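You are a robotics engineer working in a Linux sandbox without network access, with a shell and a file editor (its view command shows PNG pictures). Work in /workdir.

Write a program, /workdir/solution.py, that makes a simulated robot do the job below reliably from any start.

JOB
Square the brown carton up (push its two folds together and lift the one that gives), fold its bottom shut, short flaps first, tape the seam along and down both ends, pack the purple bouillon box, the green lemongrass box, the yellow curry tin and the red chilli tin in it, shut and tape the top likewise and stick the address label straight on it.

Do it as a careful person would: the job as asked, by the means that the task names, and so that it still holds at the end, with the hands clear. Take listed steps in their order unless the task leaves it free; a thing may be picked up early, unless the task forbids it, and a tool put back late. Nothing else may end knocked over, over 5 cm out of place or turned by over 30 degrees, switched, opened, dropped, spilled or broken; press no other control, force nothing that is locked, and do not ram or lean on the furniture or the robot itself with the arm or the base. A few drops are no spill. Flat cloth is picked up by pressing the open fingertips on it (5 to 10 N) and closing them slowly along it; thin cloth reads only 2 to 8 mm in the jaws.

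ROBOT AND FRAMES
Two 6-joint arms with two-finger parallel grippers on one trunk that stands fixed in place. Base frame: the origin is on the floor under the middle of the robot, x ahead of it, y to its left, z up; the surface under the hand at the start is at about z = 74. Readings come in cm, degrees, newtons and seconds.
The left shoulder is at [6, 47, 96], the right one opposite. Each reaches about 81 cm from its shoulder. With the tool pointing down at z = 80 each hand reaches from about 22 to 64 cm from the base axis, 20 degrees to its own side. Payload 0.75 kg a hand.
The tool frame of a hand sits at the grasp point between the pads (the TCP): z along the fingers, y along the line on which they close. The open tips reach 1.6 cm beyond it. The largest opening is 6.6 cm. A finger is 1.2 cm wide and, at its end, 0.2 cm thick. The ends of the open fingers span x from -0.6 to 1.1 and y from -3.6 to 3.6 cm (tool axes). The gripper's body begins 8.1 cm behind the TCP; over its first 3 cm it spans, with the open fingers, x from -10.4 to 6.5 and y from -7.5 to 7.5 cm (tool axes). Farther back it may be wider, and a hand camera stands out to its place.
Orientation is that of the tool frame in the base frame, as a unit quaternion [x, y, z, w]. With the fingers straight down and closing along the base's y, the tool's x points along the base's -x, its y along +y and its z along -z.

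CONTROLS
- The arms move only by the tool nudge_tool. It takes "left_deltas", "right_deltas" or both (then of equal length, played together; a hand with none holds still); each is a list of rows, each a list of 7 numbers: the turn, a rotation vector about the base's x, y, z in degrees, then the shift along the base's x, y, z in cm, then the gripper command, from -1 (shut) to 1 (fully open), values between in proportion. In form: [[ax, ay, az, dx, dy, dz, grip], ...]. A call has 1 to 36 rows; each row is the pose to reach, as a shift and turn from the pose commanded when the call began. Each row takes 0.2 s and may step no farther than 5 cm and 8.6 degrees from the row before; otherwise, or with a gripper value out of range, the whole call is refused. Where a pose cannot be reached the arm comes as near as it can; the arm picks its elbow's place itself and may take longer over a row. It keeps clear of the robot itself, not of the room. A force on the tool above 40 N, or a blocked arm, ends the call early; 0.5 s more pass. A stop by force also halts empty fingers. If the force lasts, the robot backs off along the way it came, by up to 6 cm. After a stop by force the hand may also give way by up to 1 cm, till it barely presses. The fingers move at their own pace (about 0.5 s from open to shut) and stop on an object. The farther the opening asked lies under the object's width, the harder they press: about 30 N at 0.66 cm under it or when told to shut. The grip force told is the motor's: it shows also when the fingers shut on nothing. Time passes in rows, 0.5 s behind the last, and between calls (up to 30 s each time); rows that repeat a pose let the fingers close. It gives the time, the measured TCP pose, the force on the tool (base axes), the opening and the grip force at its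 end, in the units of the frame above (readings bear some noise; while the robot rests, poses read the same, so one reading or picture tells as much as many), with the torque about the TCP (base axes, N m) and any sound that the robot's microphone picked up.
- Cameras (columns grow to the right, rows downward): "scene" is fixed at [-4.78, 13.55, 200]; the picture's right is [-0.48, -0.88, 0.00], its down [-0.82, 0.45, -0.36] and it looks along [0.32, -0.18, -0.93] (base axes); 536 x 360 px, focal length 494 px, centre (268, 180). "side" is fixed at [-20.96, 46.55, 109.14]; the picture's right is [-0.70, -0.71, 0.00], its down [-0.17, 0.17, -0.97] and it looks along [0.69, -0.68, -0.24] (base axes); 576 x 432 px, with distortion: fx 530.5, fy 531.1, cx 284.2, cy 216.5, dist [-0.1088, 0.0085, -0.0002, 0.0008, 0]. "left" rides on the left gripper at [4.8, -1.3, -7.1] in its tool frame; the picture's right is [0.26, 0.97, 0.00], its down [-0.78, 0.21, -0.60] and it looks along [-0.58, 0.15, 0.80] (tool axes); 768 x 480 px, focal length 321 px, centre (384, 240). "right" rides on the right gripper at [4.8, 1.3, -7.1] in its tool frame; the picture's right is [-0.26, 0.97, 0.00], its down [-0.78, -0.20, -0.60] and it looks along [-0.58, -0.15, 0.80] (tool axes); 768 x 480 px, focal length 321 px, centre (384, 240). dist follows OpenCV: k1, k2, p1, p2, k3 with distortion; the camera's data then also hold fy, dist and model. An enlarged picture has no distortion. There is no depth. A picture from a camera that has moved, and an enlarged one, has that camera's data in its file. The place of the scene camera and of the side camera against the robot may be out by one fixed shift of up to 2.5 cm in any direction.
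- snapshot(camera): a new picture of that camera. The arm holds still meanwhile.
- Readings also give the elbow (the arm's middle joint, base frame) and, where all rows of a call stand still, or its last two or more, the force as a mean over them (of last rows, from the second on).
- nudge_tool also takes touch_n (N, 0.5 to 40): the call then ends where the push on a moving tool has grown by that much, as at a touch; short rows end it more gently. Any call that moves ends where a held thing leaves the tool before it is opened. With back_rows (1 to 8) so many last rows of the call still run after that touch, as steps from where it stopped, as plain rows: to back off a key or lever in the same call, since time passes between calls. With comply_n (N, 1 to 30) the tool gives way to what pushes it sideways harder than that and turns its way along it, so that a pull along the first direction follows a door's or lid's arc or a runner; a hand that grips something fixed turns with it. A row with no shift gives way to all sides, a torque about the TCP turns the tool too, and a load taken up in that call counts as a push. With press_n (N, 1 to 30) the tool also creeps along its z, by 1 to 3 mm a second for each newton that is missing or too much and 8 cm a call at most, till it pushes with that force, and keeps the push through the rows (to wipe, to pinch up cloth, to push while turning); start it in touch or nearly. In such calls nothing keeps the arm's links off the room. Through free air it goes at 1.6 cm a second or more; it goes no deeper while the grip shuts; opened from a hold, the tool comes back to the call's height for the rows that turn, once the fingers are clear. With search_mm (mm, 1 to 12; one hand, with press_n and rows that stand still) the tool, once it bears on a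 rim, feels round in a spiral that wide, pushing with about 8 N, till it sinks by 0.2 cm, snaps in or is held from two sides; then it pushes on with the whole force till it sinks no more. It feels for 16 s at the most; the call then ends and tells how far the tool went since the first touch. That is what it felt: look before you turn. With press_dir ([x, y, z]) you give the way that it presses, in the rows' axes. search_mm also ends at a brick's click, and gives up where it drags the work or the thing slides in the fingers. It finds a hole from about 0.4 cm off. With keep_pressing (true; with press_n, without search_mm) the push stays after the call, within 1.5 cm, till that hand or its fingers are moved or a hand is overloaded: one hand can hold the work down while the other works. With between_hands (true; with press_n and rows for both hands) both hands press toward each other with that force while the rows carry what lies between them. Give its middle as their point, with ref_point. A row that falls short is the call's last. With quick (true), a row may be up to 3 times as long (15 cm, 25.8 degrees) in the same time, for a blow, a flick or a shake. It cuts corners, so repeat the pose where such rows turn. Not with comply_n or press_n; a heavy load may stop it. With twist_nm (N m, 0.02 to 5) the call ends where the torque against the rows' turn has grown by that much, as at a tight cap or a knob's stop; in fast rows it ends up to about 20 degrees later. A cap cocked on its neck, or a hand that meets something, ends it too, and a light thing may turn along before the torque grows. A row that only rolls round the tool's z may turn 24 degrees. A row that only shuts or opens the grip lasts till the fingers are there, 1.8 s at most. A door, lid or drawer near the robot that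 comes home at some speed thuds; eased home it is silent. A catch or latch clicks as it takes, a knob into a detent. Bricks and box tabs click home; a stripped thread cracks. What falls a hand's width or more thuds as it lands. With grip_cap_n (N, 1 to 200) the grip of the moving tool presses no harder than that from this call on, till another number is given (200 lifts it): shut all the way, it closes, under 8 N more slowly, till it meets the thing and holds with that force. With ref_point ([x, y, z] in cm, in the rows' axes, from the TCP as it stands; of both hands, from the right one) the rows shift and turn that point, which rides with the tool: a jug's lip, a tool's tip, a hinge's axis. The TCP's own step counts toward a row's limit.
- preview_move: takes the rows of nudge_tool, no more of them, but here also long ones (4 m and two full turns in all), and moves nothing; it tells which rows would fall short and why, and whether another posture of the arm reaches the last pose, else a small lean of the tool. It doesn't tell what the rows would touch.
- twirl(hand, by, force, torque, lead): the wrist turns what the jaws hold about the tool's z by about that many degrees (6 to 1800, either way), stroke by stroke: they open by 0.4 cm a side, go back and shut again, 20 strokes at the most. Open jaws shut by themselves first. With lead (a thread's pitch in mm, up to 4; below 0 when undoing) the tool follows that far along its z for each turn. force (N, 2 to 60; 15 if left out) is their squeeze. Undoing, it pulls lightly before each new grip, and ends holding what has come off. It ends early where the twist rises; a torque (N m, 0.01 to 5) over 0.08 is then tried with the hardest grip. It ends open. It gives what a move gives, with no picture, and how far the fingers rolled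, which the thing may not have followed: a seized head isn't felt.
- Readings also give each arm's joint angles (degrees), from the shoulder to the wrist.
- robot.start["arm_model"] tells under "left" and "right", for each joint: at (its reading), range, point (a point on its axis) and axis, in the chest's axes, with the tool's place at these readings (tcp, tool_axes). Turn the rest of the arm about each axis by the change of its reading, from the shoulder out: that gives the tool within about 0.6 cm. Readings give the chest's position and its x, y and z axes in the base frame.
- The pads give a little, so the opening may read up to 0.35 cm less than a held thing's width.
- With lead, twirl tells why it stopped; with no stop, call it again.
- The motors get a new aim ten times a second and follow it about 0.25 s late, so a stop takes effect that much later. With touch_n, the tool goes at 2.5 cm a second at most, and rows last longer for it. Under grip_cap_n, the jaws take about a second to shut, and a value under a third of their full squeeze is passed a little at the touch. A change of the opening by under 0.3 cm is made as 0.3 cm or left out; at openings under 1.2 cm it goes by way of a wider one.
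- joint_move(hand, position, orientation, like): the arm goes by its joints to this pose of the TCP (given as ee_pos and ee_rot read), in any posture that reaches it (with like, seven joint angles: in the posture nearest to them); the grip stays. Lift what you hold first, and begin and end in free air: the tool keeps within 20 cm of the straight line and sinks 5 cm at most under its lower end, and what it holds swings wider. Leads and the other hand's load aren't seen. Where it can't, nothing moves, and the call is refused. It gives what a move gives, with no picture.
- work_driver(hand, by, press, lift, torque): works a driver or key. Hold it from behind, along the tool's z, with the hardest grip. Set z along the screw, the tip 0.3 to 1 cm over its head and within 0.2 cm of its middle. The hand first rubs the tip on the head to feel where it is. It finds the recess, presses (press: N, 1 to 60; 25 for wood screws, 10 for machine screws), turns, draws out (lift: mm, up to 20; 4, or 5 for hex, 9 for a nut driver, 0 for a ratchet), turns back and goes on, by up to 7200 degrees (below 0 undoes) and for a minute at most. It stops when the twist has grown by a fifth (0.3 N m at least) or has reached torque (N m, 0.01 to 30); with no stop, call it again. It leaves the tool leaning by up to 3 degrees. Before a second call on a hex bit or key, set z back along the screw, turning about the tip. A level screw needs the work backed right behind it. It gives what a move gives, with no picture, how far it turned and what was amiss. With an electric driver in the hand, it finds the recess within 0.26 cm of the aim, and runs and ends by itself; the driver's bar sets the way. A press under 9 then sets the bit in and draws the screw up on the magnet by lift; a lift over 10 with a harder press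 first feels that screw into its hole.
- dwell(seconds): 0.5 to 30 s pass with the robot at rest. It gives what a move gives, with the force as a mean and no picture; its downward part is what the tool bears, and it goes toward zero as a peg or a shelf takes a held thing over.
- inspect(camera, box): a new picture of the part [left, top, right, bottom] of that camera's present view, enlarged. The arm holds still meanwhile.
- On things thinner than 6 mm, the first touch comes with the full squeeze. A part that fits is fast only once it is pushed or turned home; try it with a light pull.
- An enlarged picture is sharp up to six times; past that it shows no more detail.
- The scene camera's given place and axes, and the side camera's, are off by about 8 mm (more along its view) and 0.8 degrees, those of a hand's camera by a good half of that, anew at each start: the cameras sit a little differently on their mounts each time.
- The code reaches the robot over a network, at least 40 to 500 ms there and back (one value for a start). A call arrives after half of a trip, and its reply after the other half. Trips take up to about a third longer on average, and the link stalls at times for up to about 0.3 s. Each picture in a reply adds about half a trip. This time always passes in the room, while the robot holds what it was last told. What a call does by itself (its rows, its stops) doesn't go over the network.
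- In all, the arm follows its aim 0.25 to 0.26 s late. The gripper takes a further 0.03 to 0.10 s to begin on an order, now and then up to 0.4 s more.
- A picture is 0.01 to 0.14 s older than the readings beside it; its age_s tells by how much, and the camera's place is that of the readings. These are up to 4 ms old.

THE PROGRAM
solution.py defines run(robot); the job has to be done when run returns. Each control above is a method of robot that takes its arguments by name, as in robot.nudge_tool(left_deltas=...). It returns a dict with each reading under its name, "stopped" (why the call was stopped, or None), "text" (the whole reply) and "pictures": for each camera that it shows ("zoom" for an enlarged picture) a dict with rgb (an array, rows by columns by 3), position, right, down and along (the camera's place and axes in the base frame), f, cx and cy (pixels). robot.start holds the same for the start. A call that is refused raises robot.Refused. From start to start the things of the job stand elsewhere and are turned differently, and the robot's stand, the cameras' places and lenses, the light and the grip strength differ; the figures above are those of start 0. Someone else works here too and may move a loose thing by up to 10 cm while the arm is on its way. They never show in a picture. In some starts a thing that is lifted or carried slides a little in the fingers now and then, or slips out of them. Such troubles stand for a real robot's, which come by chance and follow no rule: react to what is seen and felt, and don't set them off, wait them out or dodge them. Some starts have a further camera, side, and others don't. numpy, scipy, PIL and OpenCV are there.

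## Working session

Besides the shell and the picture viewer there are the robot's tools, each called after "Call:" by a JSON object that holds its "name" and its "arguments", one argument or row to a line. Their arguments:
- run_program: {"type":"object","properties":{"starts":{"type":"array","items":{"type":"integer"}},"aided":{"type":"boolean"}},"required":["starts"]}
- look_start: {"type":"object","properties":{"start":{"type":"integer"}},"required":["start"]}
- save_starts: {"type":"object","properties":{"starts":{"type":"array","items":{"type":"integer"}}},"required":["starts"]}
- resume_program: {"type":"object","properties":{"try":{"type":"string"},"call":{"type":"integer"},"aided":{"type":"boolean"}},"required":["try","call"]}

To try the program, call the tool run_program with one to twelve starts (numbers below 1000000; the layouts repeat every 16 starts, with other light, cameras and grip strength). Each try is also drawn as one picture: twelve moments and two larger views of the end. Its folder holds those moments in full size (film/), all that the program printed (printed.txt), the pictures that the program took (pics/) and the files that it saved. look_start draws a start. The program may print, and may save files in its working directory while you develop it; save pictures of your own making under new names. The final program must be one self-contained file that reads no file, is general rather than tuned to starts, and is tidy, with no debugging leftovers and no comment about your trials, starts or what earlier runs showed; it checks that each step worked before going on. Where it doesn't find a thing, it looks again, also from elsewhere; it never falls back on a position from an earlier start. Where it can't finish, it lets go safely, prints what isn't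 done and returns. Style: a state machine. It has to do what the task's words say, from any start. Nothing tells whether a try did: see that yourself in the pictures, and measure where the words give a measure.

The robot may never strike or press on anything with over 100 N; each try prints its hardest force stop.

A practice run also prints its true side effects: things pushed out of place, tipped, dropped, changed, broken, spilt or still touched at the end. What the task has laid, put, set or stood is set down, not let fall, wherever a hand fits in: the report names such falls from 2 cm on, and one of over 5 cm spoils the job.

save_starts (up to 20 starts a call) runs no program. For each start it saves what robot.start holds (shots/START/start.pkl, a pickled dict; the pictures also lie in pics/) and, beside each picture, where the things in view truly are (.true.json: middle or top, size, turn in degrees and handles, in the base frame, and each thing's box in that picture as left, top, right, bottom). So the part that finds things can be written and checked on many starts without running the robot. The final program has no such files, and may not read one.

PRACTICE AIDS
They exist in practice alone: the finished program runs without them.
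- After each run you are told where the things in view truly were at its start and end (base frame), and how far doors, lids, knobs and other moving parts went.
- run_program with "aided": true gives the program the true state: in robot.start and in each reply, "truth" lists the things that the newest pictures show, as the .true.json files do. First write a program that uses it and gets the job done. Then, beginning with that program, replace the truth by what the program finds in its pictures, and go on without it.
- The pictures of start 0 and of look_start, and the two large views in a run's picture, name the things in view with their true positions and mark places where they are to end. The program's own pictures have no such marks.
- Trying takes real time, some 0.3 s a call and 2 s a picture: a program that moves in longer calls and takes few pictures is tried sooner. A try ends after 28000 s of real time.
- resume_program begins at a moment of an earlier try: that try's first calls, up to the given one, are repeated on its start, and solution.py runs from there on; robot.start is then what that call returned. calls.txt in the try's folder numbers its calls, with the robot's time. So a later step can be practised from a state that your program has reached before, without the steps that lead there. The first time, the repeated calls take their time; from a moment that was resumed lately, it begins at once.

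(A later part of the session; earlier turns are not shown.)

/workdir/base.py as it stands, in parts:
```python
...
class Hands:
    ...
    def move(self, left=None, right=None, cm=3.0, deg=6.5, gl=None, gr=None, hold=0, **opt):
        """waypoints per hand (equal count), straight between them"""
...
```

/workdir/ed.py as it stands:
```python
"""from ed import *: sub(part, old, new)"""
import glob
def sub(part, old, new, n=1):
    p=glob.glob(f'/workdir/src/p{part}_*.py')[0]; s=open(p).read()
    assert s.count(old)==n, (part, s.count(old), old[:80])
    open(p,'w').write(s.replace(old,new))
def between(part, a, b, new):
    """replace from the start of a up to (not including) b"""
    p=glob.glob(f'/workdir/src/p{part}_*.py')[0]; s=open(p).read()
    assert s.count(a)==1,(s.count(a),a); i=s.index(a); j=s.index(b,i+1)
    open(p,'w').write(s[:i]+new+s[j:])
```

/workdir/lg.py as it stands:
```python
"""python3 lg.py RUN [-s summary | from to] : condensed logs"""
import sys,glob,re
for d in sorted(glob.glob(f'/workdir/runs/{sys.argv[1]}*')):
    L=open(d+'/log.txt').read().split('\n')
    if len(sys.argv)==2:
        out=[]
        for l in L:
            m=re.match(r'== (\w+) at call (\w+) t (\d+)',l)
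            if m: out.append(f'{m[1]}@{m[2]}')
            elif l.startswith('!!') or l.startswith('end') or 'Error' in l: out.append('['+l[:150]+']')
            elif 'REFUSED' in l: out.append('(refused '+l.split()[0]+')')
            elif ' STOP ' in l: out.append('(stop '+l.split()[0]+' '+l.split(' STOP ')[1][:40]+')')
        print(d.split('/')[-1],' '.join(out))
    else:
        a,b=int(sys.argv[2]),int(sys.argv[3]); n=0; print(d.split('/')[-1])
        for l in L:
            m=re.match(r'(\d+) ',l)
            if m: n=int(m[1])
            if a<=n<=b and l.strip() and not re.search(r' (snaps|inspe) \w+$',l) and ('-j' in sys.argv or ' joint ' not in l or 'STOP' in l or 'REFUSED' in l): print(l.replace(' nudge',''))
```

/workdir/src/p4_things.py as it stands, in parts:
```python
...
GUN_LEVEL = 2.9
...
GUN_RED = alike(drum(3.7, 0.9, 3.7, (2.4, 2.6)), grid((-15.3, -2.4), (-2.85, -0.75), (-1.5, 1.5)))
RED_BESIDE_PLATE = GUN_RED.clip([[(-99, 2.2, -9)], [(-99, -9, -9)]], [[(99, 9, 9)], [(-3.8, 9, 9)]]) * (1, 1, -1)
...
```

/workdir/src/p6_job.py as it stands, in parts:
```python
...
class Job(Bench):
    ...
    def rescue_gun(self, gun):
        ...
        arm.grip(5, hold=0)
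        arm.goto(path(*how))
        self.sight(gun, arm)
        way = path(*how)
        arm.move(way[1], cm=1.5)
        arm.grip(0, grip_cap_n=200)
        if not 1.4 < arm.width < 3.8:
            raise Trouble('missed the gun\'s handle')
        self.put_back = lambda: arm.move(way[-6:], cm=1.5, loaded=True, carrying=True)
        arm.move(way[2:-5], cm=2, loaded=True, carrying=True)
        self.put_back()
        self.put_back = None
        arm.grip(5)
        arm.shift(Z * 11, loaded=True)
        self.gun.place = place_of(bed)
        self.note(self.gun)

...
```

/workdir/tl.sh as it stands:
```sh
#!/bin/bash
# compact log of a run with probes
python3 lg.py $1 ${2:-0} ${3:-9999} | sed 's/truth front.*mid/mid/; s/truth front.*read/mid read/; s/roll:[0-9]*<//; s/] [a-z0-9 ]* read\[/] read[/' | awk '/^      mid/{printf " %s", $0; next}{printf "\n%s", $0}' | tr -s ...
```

```bash
cd /workdir && cat src/p4_things.py
```

```text
# -------------------------------------------------------------------- things

BOARD, FLAP = 0.35, 7.55
FRONT, RIGHT, BACK, LEFT = range(4)
HALVES = 11, 7.5, 11, 7.5
CUBE = grid((0, 1), (0, 1), (0, 1))
ROLLER, HANDLE = V(14.15, -5.05, 0), V(-4.8, -1.8, 0)
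GUN_LEVEL = 2.9


def carton_solids(square, upper, lower):
    """Walls and flaps in the front wall's frame: x along it, y from the upper flaps to the lower ones, z inward.
    square is the angle between the walls; a flap's angle is 0 when open and 90 when shut."""
    across, corner, out = V(cosd(square), 0, sind(square)), V(-11, 0, BOARD / 2), []
    for k, (d, length) in enumerate(((X, 22), (across, 15), (-X, 22), (-across, 15))):
        outward, half = V(d[2], 0, -d[0]), (5.1, 4.72)[k % 2]
        out.append(corner - Y * half + CUBE @ np.array([d * length, Y * 2 * half, outward * BOARD]))
        for end, a in ((-Y, upper[k]), (Y, lower[k])):
            along, face = end * cosd(a) - outward * sind(a), outward * cosd(a) + end * sind(a)
            hinge = corner + end * half + (outward - face) * BOARD / 2 + d * BOARD
            out.append(hinge + CUBE @ np.array([d * (length - 2 * BOARD), along * FLAP, face * BOARD]))
        corner = corner + d * length
    return np.array(out)


def alike(*solids):
    """The solids with equally many corners."""
    return np.array([np.resize(S, (max(map(len, solids)), 3)) for S in solids])


FLAT_CARTON = carton_solids(2, [0] * 4, [0] * 4) + Z * BOARD / 2
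GUN_RED = alike(drum(3.7, 0.9, 3.7, (2.4, 2.6)), grid((-15.3, -2.4), (-2.85, -0.75), (-1.5, 1.5)))
RED_BESIDE_PLATE = GUN_RED.clip([[(-99, 2.2, -9)], [(-99, -9, -9)]], [[(99, 9, 9)], [(-3.8, 9, 9)]]) * (1, 1, -1)
GUN_TAPE = alike(drum(3.7, 0.9, 5.42, (-2.4, 2.4)), drum(*ROLLER[:2], 1.25, (-2.4, 2.4)))


class Thing:
    """Something rigid that lies on the table. place is its x, y and yaw, once it has been seen.
    extents are the blocks that it takes up; region and yaws tell where it is sought; least is the share of its rim that must show."""

    def __init__(self, name, colour, solids, extents, region, yaws, around=None, least=0.55):
        self.name, self.colour, self.solids, self.extents, self.least = name, colour, solids, extents, least
        self.region, self.yaws, self.around, self.place, self.level = region, yaws, around, None, 0.0

    def posed(self, place):
        return shifted(on_table(*place), Z * self.level)

    @property
    def pose(self):
        return self.posed(self.place)

    @property
    def points(self):
        return at(self.pose, self.solids).reshape(-1, 3)

    def blocks(self, place=None):
        return [block(self.posed(self.place if place is None else place), *extent) for extent in self.extents]

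    def fit(self, views, place, spread=0.8, reach=12, more=0.0):
        """Refine a place; tells whether the thing is there, with that much more of its rim than the least."""
        spread = spread, spread, 5 * spread if len(self.yaws) > 1 else 1e-3
        fit = Fit(views, self.colour, lambda x: at(self.posed(x), self.solids), place, spread, reach)
        found = fit.share > self.least + more and fit.count > 14 and np.trace(fit.cov[:2, :2]) < 0.06
        if found:
            self.place = fit.x
        return found

    def match(self, view, region=None):
        """The best contrast in a picture, and its x, y and yaw."""
        top = TABLE + self.level + self.solids[0][:, 2].max() - 0.3
        return search(view, self.colour, self.solids, top, region or self.region, self.yaws, self.around)

    def seek(self, view, region=None):
        """The likeliest place in a picture, or None."""
        score, *place = self.match(view, region)
        return V(*place) if score > 0.3 else None


class Gun(Thing):
    """The tape gun at rest. roll is its turn about its handle: 0 with its hub up, as it is picked up for use,
    180 with its plate up, and -90 when it stands on the tape and the end of the handle."""

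    def __init__(self, roll, region, yaws):
        red, rise, level = {0: (GUN_RED, 0, GUN_LEVEL), 180: (RED_BESIDE_PLATE, 0, GUN_LEVEL), -90: (GUN_RED[1:], 21.5, 4.9)}[roll]
        self.roll, self.standing, self.rest = roll, rise > 0, pose(turn(Y, -rise) @ turn(X, roll), Z * level)
        extents = ((-15.4, -2), (-3, -0.6), (-1.7, 1.7)), ((-1.8, 9.2), (-4.6, 6.4), (-3, 3.1), 5.5), ((-3, 15.4), (-6.3, -1), (-3, 2.6))
        super().__init__('tape gun', 'red', at(self.rest, red), extents, region, yaws, least=0.3 if self.standing else 0.55)

    def blocks(self):
        return [block(self.pose @ self.rest, *extent) for extent in self.extents]

    def seek(self, view):
        """Of a standing gun only the sloping handle is sure to show red; the roll of tape tells which way round it is."""
        place = super().seek(view)
        if place is None or not self.standing:
            return place
        middle = pose(p=self.solids[0].mean(0) * (1, 1, 0))
        about = lambda place, x, y, yaw: place_of(on_table(*place) @ middle @ pose(turn(Z, yaw), (x, y, 0)) @ inv(middle))
        place = likeliest([view], 'tape', lambda x: at(self.posed(x) @ self.rest, GUN_TAPE), [place, about(place, 0, 0, 180)])
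        near = product(range(-3, 4), range(-3, 4), range(-20, 21, 5))
        return likeliest([view], 'red', lambda x: at(self.posed(x), self.solids), [about(place, *d) for d in near])


class Good(Thing):
    """One of the things to pack; row is its side of the carton."""

    def __init__(self, name, colour, size, row):
        length, self.width, self.height = size
        self.row, self.round, r = row, length == self.width, self.width / 2
        extent = (-length / 2, length / 2), (-r, r), (0, self.height)
        if self.round:
            solids = alike(drum(0, 0, r - 0.3, (self.height - 0.05, self.height)), drum(0, 0, r - 0.12, (0, self.height - 0.9)))
            self.hull = drum(0, 0, r, extent[2])
        else:
            solids, self.hull = alike(grid(*extent)), grid(*extent, 4)
        super().__init__(name, colour, solids, [extent + (r * self.round,)], (18, 68, -34, 36), [0] if self.round else range(0, 180, 6))

    def grasp(self, side, lean, off=0.0, roll=0.0):
        """Tool pose in the thing's frame; the hand leans toward the given side, where its camera is, and rolls across it."""
        return pose(turn(Z, side)) @ tip_pose(turn(X, roll) @ aim(tilt(-X, lean), X), V(off, roll / 70, self.height - 2.5 + abs(roll) / 25))

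    def sides(self, step):
        return range(0, 360, step if self.round else 180)


def new_things():
    """The goods in the order of packing, the flat carton, the tape gun and the label on its feeder."""
    goods = [Good('purple bouillon box', 'purple', (9.8, 5.0, 3.2), 1), Good('green lemongrass box', 'green', (11.0, 4.4, 3.4), -1),
             Good('yellow curry tin', 'yellow', (5.2, 5.2, 3.8), 1), Good('red chilli tin', 'red', (4.6, 4.6, 3.6), -1)]
    flat = Thing('carton', 'card', FLAT_CARTON, [((-11.4, 26.4), (-12.7, 12.7), (0, 1.4))], (22, 62, -36, 10), range(-150, -28, 4))
    gun = Gun(0, (26, 72, -68, -20), range(-80, 81, 4))
    paper, feeder = ((-5.7, 5.7), (-3.8, 3.8), (7.48, 7.52)), ((-3.4, 8.5), (-6, 6), (0, 7.5))
    overhang = (-6, 0), (-4.1, 4.1), (5.4, 7.8)
    label = Thing('address label', 'paper', alike(grid(*paper)), [overhang, feeder], (42, 70, -4, 32), range(-50, 51, 4), [grid(*feeder)])
    return goods, flat, gun, label


class Box:
    """The erected carton, which stands on its open flaps or, once upright, on its taped bottom.
    state holds its x, y and yaw, the angle between its walls and the angles of its upper and lower flaps.
    known names the upper flaps whose angle is certain: the short ones while untouched, and all once they are shut.
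    Its frame lies on the table under its middle, with x along the seam to the right and y to the back."""

    def __init__(self, place, square, upright):
        self.name, self.upright, self.level = 'carton', upright, 5.25 if upright else 12.6
        self.state = np.r_[place, square, [0] * 4, [90 * upright] * 4].astype(float)
        self.top, self.known = self.level + 5.1 + BOARD, {LEFT, RIGHT}

    @property
    def pose(self):
        return on_table(*self.state[:3])

    @property
    def flaps(self):
        return self.state[4:8]

    def solids(self, state):
        T = on_table(*state[:3]) @ pose(np.column_stack([X, -Z, Y]), Z * self.level - 7.5 * heading(state[3]) - Y * BOARD / 2)
        return at(T, carton_solids(state[3], state[4:8], state[8:]))

    @property
    def points(self):
        return self.solids(self.state).reshape(-1, 3)

    def blocks(self):
        """The space within the walls, up to the highest flap, and the upper flaps."""
        x = 11 + BOARD + 7.5 * abs(cosd(self.state[3]))
        return [block(self.pose, (-x, x), (-7.5 - BOARD, 7.5 + BOARD), (0, self.points[:, 2].max() - TABLE))] + [
            block(self.hinge(k) @ pose(turn(X, -self.flaps[k])), (-half, half), (-BOARD, 3 * (self.flaps[k] < 10)), (0, FLAP))
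            for k, half in enumerate(HALVES)]

    def room_inside(self, points):
        """Clearance from the inner faces of the upper flaps and, with a margin as the hand could land on their rim, of the walls."""
        walls = [block(self.hinge(k), (-half, half), (-9, 0), (-10, 0)) for k, half in enumerate(HALVES)]
        flaps = [block(self.hinge(k) @ pose(turn(X, -self.flaps[k])), (-half, half), (-9, 0), (0, FLAP)) for k, half in enumerate(HALVES)]
        return min(distance(walls, points).min() - 0.6, distance(flaps, points).min())

    def hinge(self, k):
        """Frame in the middle of an upper flap's crease: y inward, z up."""
        across = heading(self.state[3])
        middle, inward = ((-7.5 * across, Y), (11 * X, np.cross(Z, across)), (7.5 * across, -Y), (-11 * X, np.cross(across, Z)))[k]
        return self.pose @ pose(np.column_stack([np.cross(inward, Z), inward, Z]), middle + Z * (self.level + (5.1, 4.72)[k % 2]))

    def short_flap_angle(self, k, views):
        """The angle at which a short flap's free edge lies on the sharpest change from card to something else."""
        def contrast(view, card, a):
            edge = at(self.hinge(k), [on_flap(a, FLAP, -BOARD / 2, x) for x in range(-6, 7)])
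            uv = view.pixel(edge)
            d = unit(uv[-1] - uv[0])[::-1] * (1, -1) * 0.55 * view.f / view.local(edge)[:, 2:]
            d *= np.sign(d[6] @ (view.pixel(self.hinge(k)[:3, 3]) - uv[6]))
            free = ((uv > 20) & (uv < view.size - 20)).all(1) & (sample(view.dark, uv + d) + sample(view.dark, uv - d) < 1.2)
            if free.sum() < 4:
                return 0.05
            uv, d = uv[free], d[free]
            on_card = np.minimum(sample(card, uv + d), sample(card, uv + 2 * d)) > 0.4
            steps = [np.median((sample(x, uv + d) - sample(x, uv - d)) * on_card) for x in (np.log(view.light), view.chroma)]
            return np.abs(steps).sum() * on_card.mean() ** 2
        cards = [view.tint('card') * (view.chroma < 0.8) for view in views]
        return max(range(-10, 108, 3), key=lambda a: sum(np.sqrt(contrast(*x, a)) for x in zip(views, cards)) * (1.1 if a > 82 else 1))

    def fit(self, views, least, wide=False):
        """Refine the state by the carton's silhouette, of which at least that share must be found; wide looks far around."""
        state = self.state.copy()
        vary = lambda i, values: likeliest(views, 'card', self.solids, [state + np.eye(12)[i] * (x - state[i]) for x in values])
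        for span in (12, 6, 3) if wide else ():
            for i, scale in ((0, 1), (1, 1), (2, 5), (0, 1), (1, 1), (2, 5)):
                state = vary(i, state[i] + scale * np.linspace(-span, span, 13))
        free = np.array([k not in self.known for k in range(-4, 8)])
        spread = np.r_[1, 1, 4, 2.5, [6] * 4, [0.5 if self.upright else 5] * 4]
        fit = Fit(views, 'card', self.solids, state, np.where(free, spread, 0.01), 24, 3.0)
        found = fit.share > least and fit.count > 50
        if found:
            self.state = fit.x
        return found


def on_flap(a, r, off=0.0, x=0.0):
    """In a hinge's frame: the point r from the crease and off above the outer face of a flap at the angle a."""
    return V(x, r * sind(a) - (BOARD + off) * cosd(a), r * cosd(a) + (BOARD + off) * sind(a))


def flap_pinch(a, camera, lean=0.0, r=5.3, x=0.0):
    """Tool pose round a flap, with the camera toward x (1) or -x (-1) and the hand leaning that way."""
    return tip_pose(turn(X, -a) @ aim(tilt(-camera * X, lean), camera * X), on_flap(a, r, -BOARD / 2, x))


def fingertip(p, camera, out, lean=0.0, width=OPEN):
    """Tool pose with the inner fingertip at p, the hand tilted out over the wall."""
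    R = aim(tilt(Y, out) * cosd(lean) - camera * X * sind(lean), camera * X)
    return tip_pose(R, p, np.sign(R[1, 1]) * (width / 2 + 0.1))


def give(a, most):
    """How far arm and carton yield while a flap is pushed through the angle a."""
    return Y * most * np.clip(a / 25, 0, 1) * max(0, cosd(a)) * (1 + a / 150)


def tuck(camera, first, out):
    """Rows of angle, tool pose and opening that push a short flap round and squeeze it to its wall."""
    rows = []
    for a in np.r_[np.arange(first, 90, 7.5), np.linspace(90, 161, 10)]:
        p = on_flap(a, np.interp(a, (90, 161), (5.6, 4.7)), 0.1, -1.5 * camera) + give(a, 1.0)
        t = np.interp(a, (0, 80, 161), (out, 22, 17))
        width = OPEN if a < 100 else min(OPEN, (p[1] + 0.3) / cosd(t))
        rows.append((a, fingertip(p, camera, t, np.interp(a, (50, 100), (0, 12)), width), width))
    return rows


def gun_pose(x, z, lean):
    """The hanging gun in the frame of the carton's top: its roller at x and z, its handle leaning to the left."""
    along = tilt(X, lean)
    R = np.column_stack([along, np.cross(-Y, along), -Y])
    return pose(R, V(x, 0, z) - R @ ROLLER)
```

```bash
cd /workdir && cat src/p2_arms.py
```

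```text
# ---------------------------------------------------------------------- arms

LIMITS = np.array([[-175, 175], [-104, 70], [24, 178], [-175, 175], [-105, 126], [-175, 175]], float)
UPPER_ARM, FOREARM, HAND = np.hypot(6, 30), 30.0, 20.0
ELBOW_KINK = np.degrees(np.arctan2(6, 30))
TOOL_AXES = np.column_stack([-Z, Y, X])
PARKED, SIDE = V(-40, -25, 120, 0, 50, 0), 56
FURNITURE = [block(np.eye(4), (-50, 150), (-150, 150), (0, TABLE)),
             block(np.eye(4), (-30, 19), (-150, 150), (0, 85)),
             block(np.eye(4), (19, 150), (-150, -SIDE), (0, 83)),
             block(np.eye(4), (19, 150), (36, 150), (0, 83))]


def hand_points(sign, width):
    """Points on the fingers, their rail, the wrist, the camera and its counterpart (tool frame)."""
    fingers = [(sx * (0.55 + 0.33 * d if d < 7 else 2.0), sy * (width / 2 + y), TIP - d)
               for d in (0, 1.5, 3, 4.5, 6.4, 8.5) for sx in (1, -1) for sy in (1, -1)
               for y in (0.07 * max(0, d - 1.5), min(2.6, 0.2 + 0.37 * d))]
    return np.vstack([fingers, grid((-3, 2.7), (-7.5, 7.5), (-11, -8.1), (3, 8, 2)), grid((-3.5, 2), (-2.5, 2.5), (-22, -11), (2, 2, 5)),
                      grid((4.3, 6.5), (-1.3 * sign - 1.2, -1.3 * sign + 1.2), (-9.5, -7)),
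                      grid((-11.5, -5), (-2.3, 2.3), (-14, -9), (4, 3, 2))])


class Arm:
    """One arm. All of its poses and joint angles are true ones: the readings plus the calibrated offsets."""

    def __init__(self, hands, side):
        self.hands, self.side, self.sign = hands, side, 1 if side == 'left' else -1
        self.shoulder = V(6, 47 * self.sign, 96)
        self.base = [block(pose(p=self.shoulder), (-11, 11), (-11, 11), (-30, 14), 11)]
        self.offset = np.zeros(6)
        self.shapes = [hand_points(self.sign, w) for w in range(8)]
        self.held = np.zeros((0, 3))
        self.jaws = OPEN
        # Per big joint: the way it last ran, its sag and dead band, and the doubt about those two.
        self.way = np.zeros(3)
        self.slack = np.array([[0, 0.12], [-0.5, 0.65], [-0.2, 0.38]])
        self.doubt = np.array([np.diag(d) for d in ((0.05, 0.005), (0.2, 0.05), (0.2, 0.03))])

    def read(self, reply):
        self.reading = np.delete(V(*reply[self.side + '_joint angles']), 2)
        self.read_pose = pose(Rotation.from_quat(reply[self.side + '_ee_rot']).as_matrix(), reply[self.side + '_ee_pos'])
        self.force = V(*reply[self.side + '_wrist_force'])
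        self.moment = V(*reply[self.side + '_moment']) * 100
        self.width = reply[self.side + '_grip_width']

    def resume(self):
        """Take the present pose as the commanded one, as the robot does after a stop."""
        self.command, self.goal, self.way = self.read_pose, self.pose, np.zeros(3)

    @property
    def q(self):
        return self.reading + self.offset

    @property
    def pose(self):
        return self.correction(self.reading, self.offset) @ self.read_pose

    @property
    def tip(self):
        return at(self.pose, (0, 0, TIP))

    @property
    def lag(self):
        return self.goal[:3, 3] - self.pose[:3, 3]

    def correction(self, reading, offset):
        return self.forward(reading + offset) @ inv(self.forward(reading))

    def chain(self, q):
        """Tool pose, elbow and wrist."""
        R = turn(Z, -self.sign * q[0]) @ turn(Y, q[1])
        elbow = self.shoulder + R @ V(6, 0, 30)
        R = R @ turn(Y, q[2] - 90)
        wrist = elbow + R[:, 0] * FOREARM
        R = R @ turn(X, -self.sign * q[3]) @ turn(Y, q[4]) @ turn(X, -self.sign * q[5])
        return pose(R @ TOOL_AXES, wrist + R[:, 0] * HAND), elbow, wrist

    def forward(self, q):
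        return self.chain(q)[0]

    def postures(self, T):
        """Both wrist postures for a pose; out of reach the elbow lies beyond its limit."""
        w = T[:3, 3] - HAND * T[:3, 2] - self.shoulder
        d = np.clip(norm(w), 5, UPPER_ARM + FOREARM - 0.02)
        corner = lambda a, b, c: np.degrees(np.arccos((a * a + b * b - c * c) / (2 * a * b)))
        q1 = bearing((w[2], np.hypot(w[0], w[1]))) - corner(UPPER_ARM, d, FOREARM) - ELBOW_KINK
        q2 = 180 - corner(UPPER_ARM, FOREARM, d) + ELBOW_KINK
        R = (turn(Z, bearing(w)) @ turn(Y, q1 + q2 - 90)).T @ T[:3, :3] @ TOOL_AXES.T
        bend = np.degrees(np.arccos(np.clip(R[0, 0], -1, 1)))
        return [V(-self.sign * bearing(w), q1, q2, -self.sign * bearing((-f * R[2, 0], f * R[1, 0])), f * bend,
                  -self.sign * bearing((f * R[0, 2], f * R[0, 1]))) for f in (1, -1)]

    def margin(self, q):
        """Degrees to the nearest joint limit or to the straight wrist."""
        q = q - self.offset
        return min((q - LIMITS[:, 0]).min(), (LIMITS[:, 1] - q).min(), abs(q[4]) - 6)

    def track(self, poses, q):
        """The joint angles that carry on from q through the poses."""
        out = []
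        for T in poses:
            q = q + min((wrap(p - q) for p in self.postures(T)), key=lambda d: np.abs(d).sum())
            out.append(q)
        return out

    def plan(self, path):
        """The margin and the first joint angles of the best posture for a path."""
        poses = dense(path)
        ways = [(min(map(self.margin, self.track(poses, q))), q) for q in self.postures(path[0])]
        return max(ways, key=lambda w: min(w[0], 10) - np.abs(w[1] - self.q).sum() / 200)

    def choose(self, options, path_of):
        """Of several options the one whose path is followed best."""
        def worth(option):
            path = path_of(option)
            margin, q = self.plan(path)
            room = distance(FURNITURE[1:], np.vstack([at(T, self.shapes[-1]) for T in path])).min()
            return min(margin, 12) + 4 * min(room - 1, 0) - np.abs(q - self.q).sum() / 100
        return max(options, key=worth)

    def look_pose(self, eye, target, up):
        """The tool pose that sets the camera at eye, looking at target."""
        R = aim(target - eye, up) @ aim(V(-0.58, 0.15 * self.sign, 0.8), X).T
        return pose(R, eye - R @ V(4.8, -1.3 * self.sign, -7.1))

    def body(self, q, width=None):
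        """Points on the arm and on what it holds, and their radii."""
        T, elbow, wrist = self.chain(q)
        t = np.linspace(0, 1, 8)[:, None]
        links = np.vstack([wrist + t * (elbow - wrist), wrist + t[:3] * (T[:3, 3] - wrist), elbow + t[:5] * (self.shoulder - elbow)])
        hand = np.vstack([self.shapes[int(np.clip(round(self.width if width is None else width), 0, 7))], self.held])
        return np.vstack([at(T, hand), links]), np.r_[np.zeros(len(hand)), np.full(len(links), 3.5)]

    def lead(self, path):
        """Commands that carry the joints through their dead band onto the wanted poses."""
        track, out = self.track([self.goal] + path, self.q), []
        for before, q in zip(track, track[1:]):
            self.way = np.clip(self.way + (q - before)[:3] / 0.08, -1, 1)
            T = self.forward(q - self.offset + np.r_[self.slack[:, 0] + self.slack[:, 1] * self.way, 0, 0, 0])
            last = out[-1] if out else self.command
            out.append(blend(last, T, 1 / max(1, *gap(last, T) / (4.9, 8.4))))
        return out

    def learn(self, before):
        """Update sag and dead band from where a free move came to rest."""
        now = self.postures(self.read_pose)[0]
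        miss = self.postures(self.command)[0] - now
        for j in range(3):
            h = V(1, self.way[j])
            error = miss[j] - h @ self.slack[j]
            if abs(h[1]) == 1 and (self.reading[j] - before[j]) * h[1] > 0.3 and abs(error) < 1.2:
                P = self.doubt[j] + np.diag([0.02, 0.0005])
                gain = P @ h / (h @ P @ h + 0.04)
                self.slack[j] += gain * error
                self.doubt[j] = P - np.outer(gain, h @ P)

    def play(self, path, jaws, **how):
        self.hands.play({self: path}, {self: jaws}, **how)

    def move(self, path, jaws=None, **how):
        self.hands.move({self: path}, {} if jaws is None else {self: jaws}, **how)

    def shift(self, d, **how):
        self.move(shifted(self.goal, d), **how)

    def grip(self, jaws, hold=1, **how):
        self.move(self.goal, jaws, hold=hold, loaded=True, **how)

    def settle(self, T, times=2):
        """Correct the goal until the hand truly stands at T."""
        for _ in range(times):
            error = T[:3, 3] - self.pose[:3, 3]
            if norm(error) > 0.12:
                self.shift(0.8 * error, loaded=True)

    def feel(self, d, most, step=0.35):
        """Step along d until the hand stays behind; gives its pose at the touch."""
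        behind = np.clip(self.lag @ d, -0.2, 0.2)
        for _ in range(int(most / step) + 1):
            last = self.pose[:3, 3]
            self.shift(d * step, loaded=True)
            if (self.pose[:3, 3] - last) @ d < step / 2 and (self.lag @ d - behind > 0.45 or -self.force @ d > 11):
                return self.pose
        raise Trouble('felt nothing where a surface should be')

    def swing(self, q, splits=2):
        """Go to a posture by the joints, in shorter legs if the robot refuses; tells whether it got there."""
        T, like = self.forward(q - self.offset), np.insert(q - self.offset, 2, 0)
        try:
            reply = self.hands.call('joint_move', hand=self.side, position=T[:3, 3].tolist(), like=like.tolist(),
                                    orientation=Rotation.from_matrix(T[:3, :3]).as_quat().tolist())
        except self.hands.robot.Refused:
            return splits > 0 and all(self.swing(x, splits - 1) for x in ((self.q + q) / 2, q))
        self.resume()
        self.doubt[:, 0, 0] += (0.02, 0.4, 0.2)
        if reply['stopped']:
            raise Trouble(reply['stopped'])
        self.command = T
        return True

    def travel(self, q):
        if not any(all(self.swing(x) for x in self.hands.route(self, q, detour=k > 0)) for k in range(5)):
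            raise Trouble(f'the {self.side} arm found no way')

    def goto(self, path):
        """Go to the first pose of a path, clear of everything, in a posture that can follow the rest."""
        margin, q = self.plan(path)
        if margin < 0:
            raise Trouble(f'out of the {self.side} arm\'s reach')
        self.travel(q)


class Hands:
    """Both arms, and the obstacles that they keep clear of."""

    def __init__(self, robot):
        self.robot, self.obstacles, self.rng = robot, {}, np.random.default_rng(1)
        self.arms = self.left, self.right = Arm(self, 'left'), Arm(self, 'right')
        for arm in self.arms:
            arm.read(robot.start)
            arm.resume()

    def call(self, name, **args):
        reply = getattr(self.robot, name)(**args)
        for arm in self.arms:
            if arm.side + '_ee_pos' in reply:
                arm.read(reply)
        return reply

    def play(self, paths, jaws=None, loaded=False, carrying=False, **options):
        """One row per pose. loaded: the hands bear on something. carrying: losing a held thing is trouble."""
        n = max(map(len, paths.values()))
        padded = lambda rows: (list(rows) + [rows[-1]] * n)[:n]
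        paths = {arm: padded(path) for arm, path in paths.items()}
        jaws = {arm: padded(np.atleast_1d((jaws or {}).get(arm, arm.jaws))) for arm in paths}
        first, restarts, heard = 0, 0, ''
        while first < n:
            last, rows, before = min(n, first + 36), {}, {arm: arm.reading for arm in paths}
            for arm, path in paths.items():
                C, led = arm.command, arm.lead(path[first:last])
                rows[arm.side + '_deltas'] = [
                    np.r_[rotvec(T[:3, :3] @ C[:3, :3].T), T[:3, 3] - C[:3, 3], np.clip(2 * w / OPEN - 1, -1, 1)].tolist()
                    for T, w in zip(led, jaws[arm][first:last])]
                arm.command, arm.goal, arm.jaws = led[-1], path[last - 1], jaws[arm][last - 1]
            reply = self.call('nudge_tool', **rows, **options)
            stopped, heard = reply['stopped'], heard + str(reply.get('heard'))
            for arm in paths:
                if stopped or 'short' in reply['text']:
                    arm.resume()
                elif not loaded:
                    arm.learn(before[arm])
            if stopped:
                if carrying or 'held thing' not in stopped:
                    raise Trouble(stopped)
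                restarts += 1
                if restarts > 2:
                    break
                last = min(range(first, last), key=lambda i: sum(gap(paths[arm][i], arm.pose) @ (1, 0.25) for arm in paths))
            first = last
        self.heard = heard

    def move(self, goals, jaws=None, cm=3.0, deg=6.5, hold=1, **how):
        """Straight through each hand's waypoints, all hands in step."""
        goals = {arm: [arm.goal] + (g if isinstance(g, list) else [g]) for arm, g in goals.items()}
        for arm in jaws or {}:
            goals.setdefault(arm, [arm.goal, arm.goal])
        paths = {arm: [] for arm in goals}
        for i in range(max(map(len, goals.values())) - 1):
            legs = {arm: (g[min(i, len(g) - 1)], g[min(i + 1, len(g) - 1)]) for arm, g in goals.items()}
            n = max(steps_between(A, B, cm, deg) for A, B in legs.values())
            for arm, (A, B) in legs.items():
                paths[arm] += [blend(A, B, (k + 1) / n) for k in range(n)]
        self.play({arm: path + path[-1:] * hold for arm, path in paths.items()}, jaws, **how)

    def blocks(self, skip=()):
        return [b for name, blocks in self.obstacles.items() if name not in skip for b in blocks]

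    def room(self, arm, q, blocks=None, width=None):
        """Clearance of a posture from the furniture, the arm's own base and the blocks (by default all things)."""
        points, radii = arm.body(q, width)
        things = FURNITURE + (self.blocks() if blocks is None else blocks)
        return min((distance(things, points) - radii).min(), distance(arm.base, points[radii == 0]).min())

    def allows(self, arm, path, blocks=None, width=None, room=0.35):
        """Whether an arm can follow a path and has room at its waypoints."""
        if max(norm(T[:3, 3] - HAND * T[:3, 2] - arm.shoulder) for T in path) > UPPER_ARM + FOREARM - 1:
            return False
        margin, q = arm.plan(path)
        return margin > 4 and all(self.room(arm, x, blocks, width) > room for x in arm.track(path, q))

    def route(self, arm, b, detour, want=3.0):
        """Joint waypoints to the posture b that keep clear of everything, the other arm included."""
        other = self.left if arm is self.right else self.right
        peer, peer_radii = (x[::2] for x in other.body(other.q))
        a, rng = arm.q, self.rng

        def room(q):
            points, radii = arm.body(q)
            apart = np.linalg.norm(points[::2, None] - peer, axis=2) - radii[::2, None] - peer_radii
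            return min(self.room(arm, q), apart.min() - 2)

        def clear(p, q, room_p, room_q):
            A, B = arm.forward(p)[:3, 3], arm.forward(q)[:3, 3]
            n = int(np.abs((q - p) * (1, 1, 1, 0.4, 0.5, 0.3)).max() / 3) + 2
            for t in sorted(np.arange(1, n) / n, key=lambda t: abs(t - 0.5)):
                x = p + (q - p) * t
                P = arm.forward(x)[:3, 3]
                if P[2] < min(A[2], B[2]) - 4 or norm(P - A - (B - A) * t) > 16:
                    return False
                if room(x) < min(want, room_p - 0.3 + 8 * t, room_q - 0.3 + 8 * (1 - t)):
                    return False
            return True

        ends = room(a), room(b)
        if not detour and clear(a, b, *ends):
            return [b]
        trees = [[a]], [[b]]
        for tree, q, end in zip(trees, (a, b), ends):
            T = arm.forward(q)
            for z in (8, 16) if end < want + 2 else ():
                x = arm.track([shifted(T, (Z + unit(arm.shoulder - T[:3, 3]) / 4) * z)], q)[0]
                if arm.margin(x) > 4 and x[2] > 45 and room(x) > want and clear(q, x, end, 9):
                    tree.append([q, x])
        for k in range(1200):
            x = a + (b - a) * rng.uniform() + rng.normal(0, (14, 12, 14, 20, 20, 20)) * (0.5 + k % 400 / 150) - (8, 12, 0, 0, 0, 0)
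            if arm.margin(x) < 4 or x[2] < 55 or x[0] > 85 or room(x) < want + 0.5:
                continue
            links = []
            for tree, end in zip(trees, ends):
                near = sorted(tree[1:], key=lambda way: np.abs(way[-1] - x).sum())[:3]
                links.append(next((way for way in tree[:1] + near if clear(way[-1], x, end if len(way) == 1 else 9, 9)), None))
            if all(links):
                return links[0][1:] + [x] + links[1][::-1]
            for tree, way in zip(trees, links):
                if way:
                    tree.append(way + [x])
        raise Trouble(f'no free way for the {arm.side} arm')
```

```bash
cd /workdir && cat src/p5_bench.py
```

```text
# ----------------------------------------------------------------- the bench

class Bench:
    """What is known of the table: finds the things and moves the goods about."""

    def __init__(self, robot):
        self.hands = Hands(robot)
        self.eyes = Eyes(self.hands)
        self.left, self.right = self.hands.arms
        self.goods, self.flat, self.gun, self.label = new_things()
        self.packed, self.failed, self.box = [], [], None
        self.edge, self.border, self.work = None, None, None
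        self.put_back, self.leeway = None, 0.35

    @property
    def loose(self):
        return [good for good in self.goods if good not in self.packed]

    def note(self, thing):
        self.hands.obstacles[thing.name] = thing.blocks()

    def park(self, *arms):
        for arm in arms:
            if np.abs(arm.reading - PARKED).max() > 5:
                arm.travel(PARKED + arm.offset)

    def peek(self, arm, target, sides):
        """A hand camera's picture of a point, from one of the offsets in sides."""
        poses = [arm.look_pose(target + side, target, heading(a) + Z / 5) for side in sides for a in range(0, 360, 30)]
        poses = [T for T in poses if self.hands.allows(arm, [T], room=3)]
        if not poses:
            raise Trouble('no place to look from')
        arm.goto([arm.choose(poses, lambda T: [T])])
        return self.eyes.hand(arm)

    def views(self, region, arms):
        """Pictures of a region: from the scene camera, again with the free arms out of its way, then from their cameras."""
        yield self.eyes.scene()
        self.park(*arms)
        yield self.eyes.scene()
        x0, x1, y0, y1 = region
        for y in np.interp((0.5, 0.2, 0.8), (0, 1), (y0, y1)):
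            target = V((x0 + x1) / 2, y, TABLE)
            arm = min(arms, key=lambda arm: norm(arm.shoulder - target))
            yield self.peek(arm, target, [unit((arm.shoulder - target) * (1, 1, 0)) * d + Z * 38 for d in (10, 18, 26)])
            self.park(arm)

    def confirm(self, thing, view, place):
        """Measure a thing that a picture suggests at a place."""
        if place is None:
            return False
        close = view if view.arm else self.eyes.scene(at(thing.posed(place), thing.solids))
        if thing.fit([close], place, 1.0):
            self.note(thing)
            return True
        return False

    def locate(self, things, arms):
        missing = list(things)
        for view in self.views(np.array([t.region for t in things]).mean(0), arms):
            missing = [t for t in missing if not self.confirm(t, view, t.seek(view))]
            if not missing:
                return
        raise Trouble('did not find the ' + ' and the '.join(t.name for t in missing))

    def sight(self, thing, arm):
        """A last look with the hand that is about to take a thing. A box that was shifted along its length
        still matches at its sides, so more of its rim must be found."""
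        views, how = [self.eyes.hand(arm)], (thing.place, 0.6, 10, 0.13 * (thing in self.goods and not thing.round))
        if not (thing.fit(views, *how) or thing.fit(views + [self.eyes.scene(thing.points)], *how)):
            raise Trouble(f'the {thing.name} is not where it was')
        self.note(thing)

    def see_box(self, *arms, needed=True):
        """Fit the carton to the scene camera's picture and to those of the given hands; gives the pictures."""
        views = [self.eyes.scene(self.box.points)] + [self.eyes.hand(arm) for arm in arms]
        found = self.box.fit(views, 0.68 if needed else 0.58)
        if needed and not (found or self.box.fit([self.eyes.scene()] + views, 0.55, wide=True)):
            raise Trouble('the carton does not look as it should')
        self.note(self.box)
        return views

    # Moving the goods

    def grasps(self, good, arm, place, kinds, blocks=None):
        """The grasps (tool poses in the thing's frame) by which an arm can take a good at a place, but none that has failed twice."""
        for kind in kinds:
            for side in good.sides(20):
                K = good.grasp(side, *kind)
                T = on_table(*place) @ K
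                if sum(a is arm and (gap(T, F) < (1.5, 30)).all() for a, F in self.failed) < 2 and self.can_hold(good, arm, T, blocks):
                    yield K

    def can_hold(self, good, arm, T, blocks=None):
        return self.hands.allows(arm, [shifted(T, Z * 6), T], blocks or self.hands.blocks([good.name]), good.width + 1.7, self.leeway)

    def packing_grasps(self, good, place, blocks=None):
        return self.grasps(good, self.right, place, [(30, 0), (18, 0)] if good.round else [(8, 0.7), (0, 2), (14, 0)], blocks)

    def moving_grasps(self, good, arm, place, blocks=None):
        kinds = [(15, 0), (30, 0), (-15, 0), (-28, 0)] if good.round else [(0, 0), (15, 0), (0, 2), (28, 1), (-15, 0), (0, 0, 14), (0, 0, -14)]
        return self.grasps(good, arm, place, kinds, blocks)

    def packable(self, good, place, blocks=None):
        return next(self.packing_grasps(good, place, blocks), None) is not None

    def later_blocks(self):
        """What will stand on the table, apart from the goods, while the carton is packed."""
        box = self.box
        if not (box and box.upright):
            box = Box(self.work + Y, 90, True)
            box.flaps[[FRONT, BACK]] = -28
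        return box.blocks() + self.gun.blocks() + self.label.blocks()

    def gettable(self, good, place):
        blocks = self.later_blocks()
        return self.packable(good, place, blocks) or next(self.moving_grasps(good, self.left, place, blocks), None) is not None

    def free_places(self, good, keep_clear):
        """Places on the table with room for a good, the nearest first."""
        blocks, places = self.hands.blocks([good.name]), []
        for x in np.arange(self.edge + 2.5, 60, 1.5):
            for y in np.arange(-30, 22, 1.5):
                for yaw in [0] if good.round else range(0, 180, 15):
                    hull = at(on_table(x, y, yaw), good.hull[good.hull[:, 2] == 0] + Z)
                    if hull[:, 0].min() > self.edge - 0.5 and hull[:, 0].max() < 62 and hull[:, 1].max() < self.border:
                        room = min(distance(blocks, hull).min(), distance(keep_clear, hull).min() + 1.2)
                        if room > 1.5:
                            places.append((norm(good.place[:2] - (x, y)) - 2.5 * min(room, 4), x, y, yaw))
        return [V(*place[1:]) for place in sorted(places)]

    def plan_move(self, good, keep_clear, suits):
        """Arm, grasp and goal for moving a good to a place that suits, or None."""
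        grasps = [(arm, K) for arm in self.hands.arms for K in self.moving_grasps(good, arm, good.place)]
        places = self.free_places(good, keep_clear) if grasps else []
        for spare, place in [(spare, place) for spare in (0.7, 0.2) for place in places]:
            if all(suits(place + spare * d) for d in (Y, X, -Y, -X, 0)):
                for arm, K in grasps:
                    for yaw in sorted(good.sides(40), key=lambda yaw: abs(wrap(place[2] + yaw - good.place[2]))):
                        if self.can_hold(good, arm, on_table(*place + (0, 0, yaw)) @ K):
                            return arm, K, place + (0, 0, yaw)
        return None

    def take(self, good, arm, K):
        other = self.left if arm is self.right else self.right
        self.park(other)
        arm.grip(min(OPEN, good.width + 1.7), hold=0)
        arm.goto([shifted(good.pose @ K, Z * 6), good.pose @ K])
        arm.move(shifted(good.pose @ K, Z * 4.5))
        self.sight(good, arm)
        T = good.pose @ K
        arm.move(shifted(T, Z * 4))
        arm.settle(shifted(T, Z * 4))
        self.failed.append((arm, T))
        for z in (1.3, 0):
            lag = arm.lag[2]
            arm.shift(Z * (T[2, 3] + z - arm.pose[2, 3]), cm=1.0, loaded=True)
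            if arm.lag[2] < min(lag, 0) - 0.75 and arm.pose[2, 3] - T[2, 3] > 1:
                raise Trouble(f'the hand has met something over the {good.name}')
        arm.grip(0, hold=3, grip_cap_n=22 if good.round else 12)
        if abs(arm.width - good.width) > 0.8:
            raise Trouble(f'missed the {good.name}')
        self.failed.clear()
        K = inv(good.pose) @ arm.pose
        arm.held, origin = at(inv(K), good.hull), good.place
        self.put_back = lambda: self.set_down(good, arm, K, origin)
        del self.hands.obstacles[good.name]
        arm.shift(Z * 6, cm=2, carrying=True)

    def check_grip(self, good, arm):
        if abs(arm.width - good.width) > 0.8:
            self.put_back = None
            raise Trouble(f'lost the {good.name}')

    def release(self, good, arm):
        self.put_back, arm.held = None, np.zeros((0, 3))
        arm.grip(min(OPEN, good.width + 0.8), grip_cap_n=200)

    def set_down(self, good, arm, K, place):
        self.check_grip(good, arm)
        T = on_table(*place) @ K
        arm.goto([shifted(T, Z * 6), T])
        self.check_grip(good, arm)
        arm.move([shifted(T, Z * 1.5), shifted(T, Z * 0.7), T], cm=1.5, loaded=True, carrying=True)
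        self.release(good, arm)
        good.place = place
        self.note(good)
        arm.shift(Z * 7, loaded=True)

    def move_good(self, good, arm, K, place):
        self.take(good, arm, K)
        self.set_down(good, arm, K, place)
        self.park(arm)

    def move_aside(self, good, keep_clear):
        """Take a good out of the way, to a place from which it can be packed later."""
        later = self.later_blocks() + self.hands.blocks([good.name, 'carton'])
        plan = good is self.loose[0] and self.plan_move(good, keep_clear, lambda place: self.packable(good, place, later))
        plan = plan or self.plan_move(good, keep_clear, lambda place: self.gettable(good, place))
        if plan:
            self.move_good(good, *plan)
        return bool(plan)

    def bring_in_reach(self, good):
        """Move a good to where the right hand can take it, or else one that blocks this: aside, or first into that hand's reach.
        Failing that, slide the carton away from it."""
        keep_clear = self.box.blocks()
        hand_over = lambda good: self.plan_move(good, keep_clear, lambda place: self.packable(good, place))
        for blockers in (group for n in range(4) for group in combinations(self.loose[1:], n)):
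            for other in blockers:
                del self.hands.obstacles[other.name]
            plan = hand_over(good)
            for other in blockers:
                self.note(other)
            if not plan:
                continue
            if not blockers:
                return self.move_good(good, *plan)
            wanted = [block(on_table(*place), (-7.5, 7.5), (-6, 6), (0, 5)) for place in (plan[2], good.place)]
            if any(self.move_aside(other, keep_clear + wanted) for other in blockers):
                return None
            for other in blockers:
                plan = not self.packable(other, other.place) and hand_over(other)
                if plan:
                    return self.move_good(other, *plan)
        goal = self.box_place_away_from(good)
        if norm(goal[:2] - self.box.state[:2]) > 2.5:
            return self.slide_box(goal)
        self.no_plan(f'no way to get at the {good.name}')

    def box_place_away_from(self, good):
        others, now = self.hands.blocks(['carton']), self.box.state[:3]
        foot = lambda place: at(on_table(*place), grid((-11.5, 11.5), (-8, 8), (1, 1), (9, 7, 1)))
        way = lambda place: np.vstack([foot(now + (place - now) * t) for t in (0.5, 1)])
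        places = [self.work + (x, y, a) for x in range(-4, 7, 2) for y in range(-10, 1, 2) for a in (-20, -10, 0, 10)]
        free = [place for place in places if foot(place)[:, 0].min() > self.edge - 1 and distance(others, way(place)).min() > 1]
        return max([now] + free, key=lambda place: min(distance(good.blocks(), foot(place)).min(), 10) - norm(place - now) / 20)

    def no_plan(self, why):
        """Give up for now; the next attempt makes do with less room round the hand."""
        self.leeway = max(0.0, self.leeway - 0.2)
        raise Trouble(why)
```

```bash
cd /workdir && python3 - <<'EOF'
from ed import *
sub(6,"""        self.put_back = lambda: arm.move(way[-6:], cm=1.5, loaded=True, carrying=True)
        arm.move(way[2:-5], cm=2, loaded=True, carrying=True)
        self.put_back()
        self.put_back = None
""","""        lower = lambda: arm.move(way[-6:], cm=1.5, loaded=True, carrying=True)
        self.put_back = lambda: arm.width > 1.4 and lower()
        arm.move(way[2:-5], cm=2, loaded=True, carrying=True)
        self.put_back = None
        lower()
""")
sub(4,"""        red, rise, level = {0: (GUN_RED, 0, GUN_LEVEL), 180: (RED_BESIDE_PLATE, 0, GUN_LEVEL), -90: (GUN_RED[1:], 21.5, 4.9)}[roll]
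""","""        red, least, rise, level = {0: (GUN_RED, 0.55, 0, GUN_LEVEL), 180: (RED_BESIDE_PLATE, 0.4, 0, GUN_LEVEL),
                                   -90: (GUN_RED[1:], 0.3, 21.5, 4.9)}[roll]
""")
sub(4,"least=0.3 if self.standing else 0.55)","least=least)")
EOF
ls runs | tail -30; ./tl.sh 139_start116 | grep -n 'left the tool\|^!!\|^==' | cut -c1-260 | tail -50
```

```text
134_start80
134_start89
135_start70
135_start89
136_start100
136_start101
136_start102
136_start103
136_start104
136_start105
136_start106
136_start107
136_start108
136_start109
137_start104
137_start106
138_start100
138_start106
139_start108
139_start109
139_start110
139_start111
139_start112
139_start113
139_start114
139_start115
139_start116
139_start117
139_start118
139_start119
3:== survey at call None t 0 cpu 0
5:== calibrate at call 2 t 6 cpu 1
42:== take_stock at call 62 t 100 cpu 4
51:== make_room at call 62 t 100 cpu 5
68:== make_room at call 88 t 127 cpu 6
75:== stand_up at call 88 t 127 cpu 6
98:== square at call 123 t 188 cpu 7
114:== short_flaps at call 141 t 238 cpu 7
151:== long_flaps at call 191 t 325 cpu 11
171:== fetch_gun at call 225 t 378 cpu 12
179:== hang_gun at call 236 t 402 cpu 12
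189:== tape at call 246 t 416 cpu 13
224:== return_gun at call 288 t 490 cpu 14
230:== find_gun at call 295 t 516 cpu 14
232:== check_tape at call 296 t 519 cpu 15
241:== turn_over at call 309 t 537 cpu 16
252:== open_top at call 322 t 568 cpu 16
277:== pack at call 358 t 629 cpu 18
297:== pack at call 383 t 664 cpu 21
312:402 692s take:1206<pack:2103 R4 tip[34.2 8.8 80.3] lag[0.3 0.2 0.2] a1 F[-5 -12 -0] w2.07 STOP stopped in row 4 (right hand): the held thing left the tool; the commanded pose is now the measured one
314:!! pack: stopped in row 4 (right hand): the held thing left the tool; the commanded pose is now the measured one
315:!! while letting go: lost the purple bouillon box
319:== pack at call 410 t 703 cpu 24
344:== pack at call 443 t 753 cpu 29
363:== pack at call 469 t 793 cpu 32
387:== pack at call 501 t 840 cpu 33
405:== pack at call 526 t 875 cpu 35
428:== pack at call 555 t 922 cpu 37
443:== pack at call 576 t 953 cpu 39
464:== short_flaps at call 605 t 1002 cpu 43
487:== long_flaps at call 638 t 1062 cpu 45
507:== fetch_gun at call 672 t 1118 cpu 47
515:== hang_gun at call 683 t 1141 cpu 48
520:== tape at call 687 t 1146 cpu 48
552:== return_gun at call 724 t 1214 cpu 49
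554:728 1229s lay_gun:1906<return_gun:1917 R22 tip[43.9 -44.1 115.2] lag[-0.5 -0.5 -16.8] a45 F[-1 -1 -1] w0.00 | heard: thud STOP stopped in row 10 (right hand): the held thing left the tool; the commanded pose is now 
557:!! return_gun: stopped in row 10 (right hand): the held thing left the tool; the commanded pose is now the measured one
560:== find_gun at call 734 t 1236 cpu 49
569:!! find_gun: the tape gun is not where it was
573:== find_gun at call 749 t 1258 cpu 53
581:758 1273s rescue_gun:1983<find_gun:1933 R36 tip[26.4 -47.4 100.2] lag[16.8 4.6 15.3] a57 F[0 -1 -0] w0.00 STOP stopped in row 14 (right hand): the held thing left the tool; the commanded pose is now the measured one
584:!! find_gun: stopped in row 14 (right hand): the held thing left the tool; the commanded pose is now the measured one
587:!! while letting go: stopped in row 21 (right hand): the force on the tool passed its limit at 40 N (the readings are from after the stop); the commanded pose is now the measured one
591:== find_gun at call 767 t 1296 cpu 54
598:!! find_gun: no way to get at the fallen gun
601:== find_gun at call 776 t 1304 cpu 56
608:!! find_gun no way to get at the fallen gun
```

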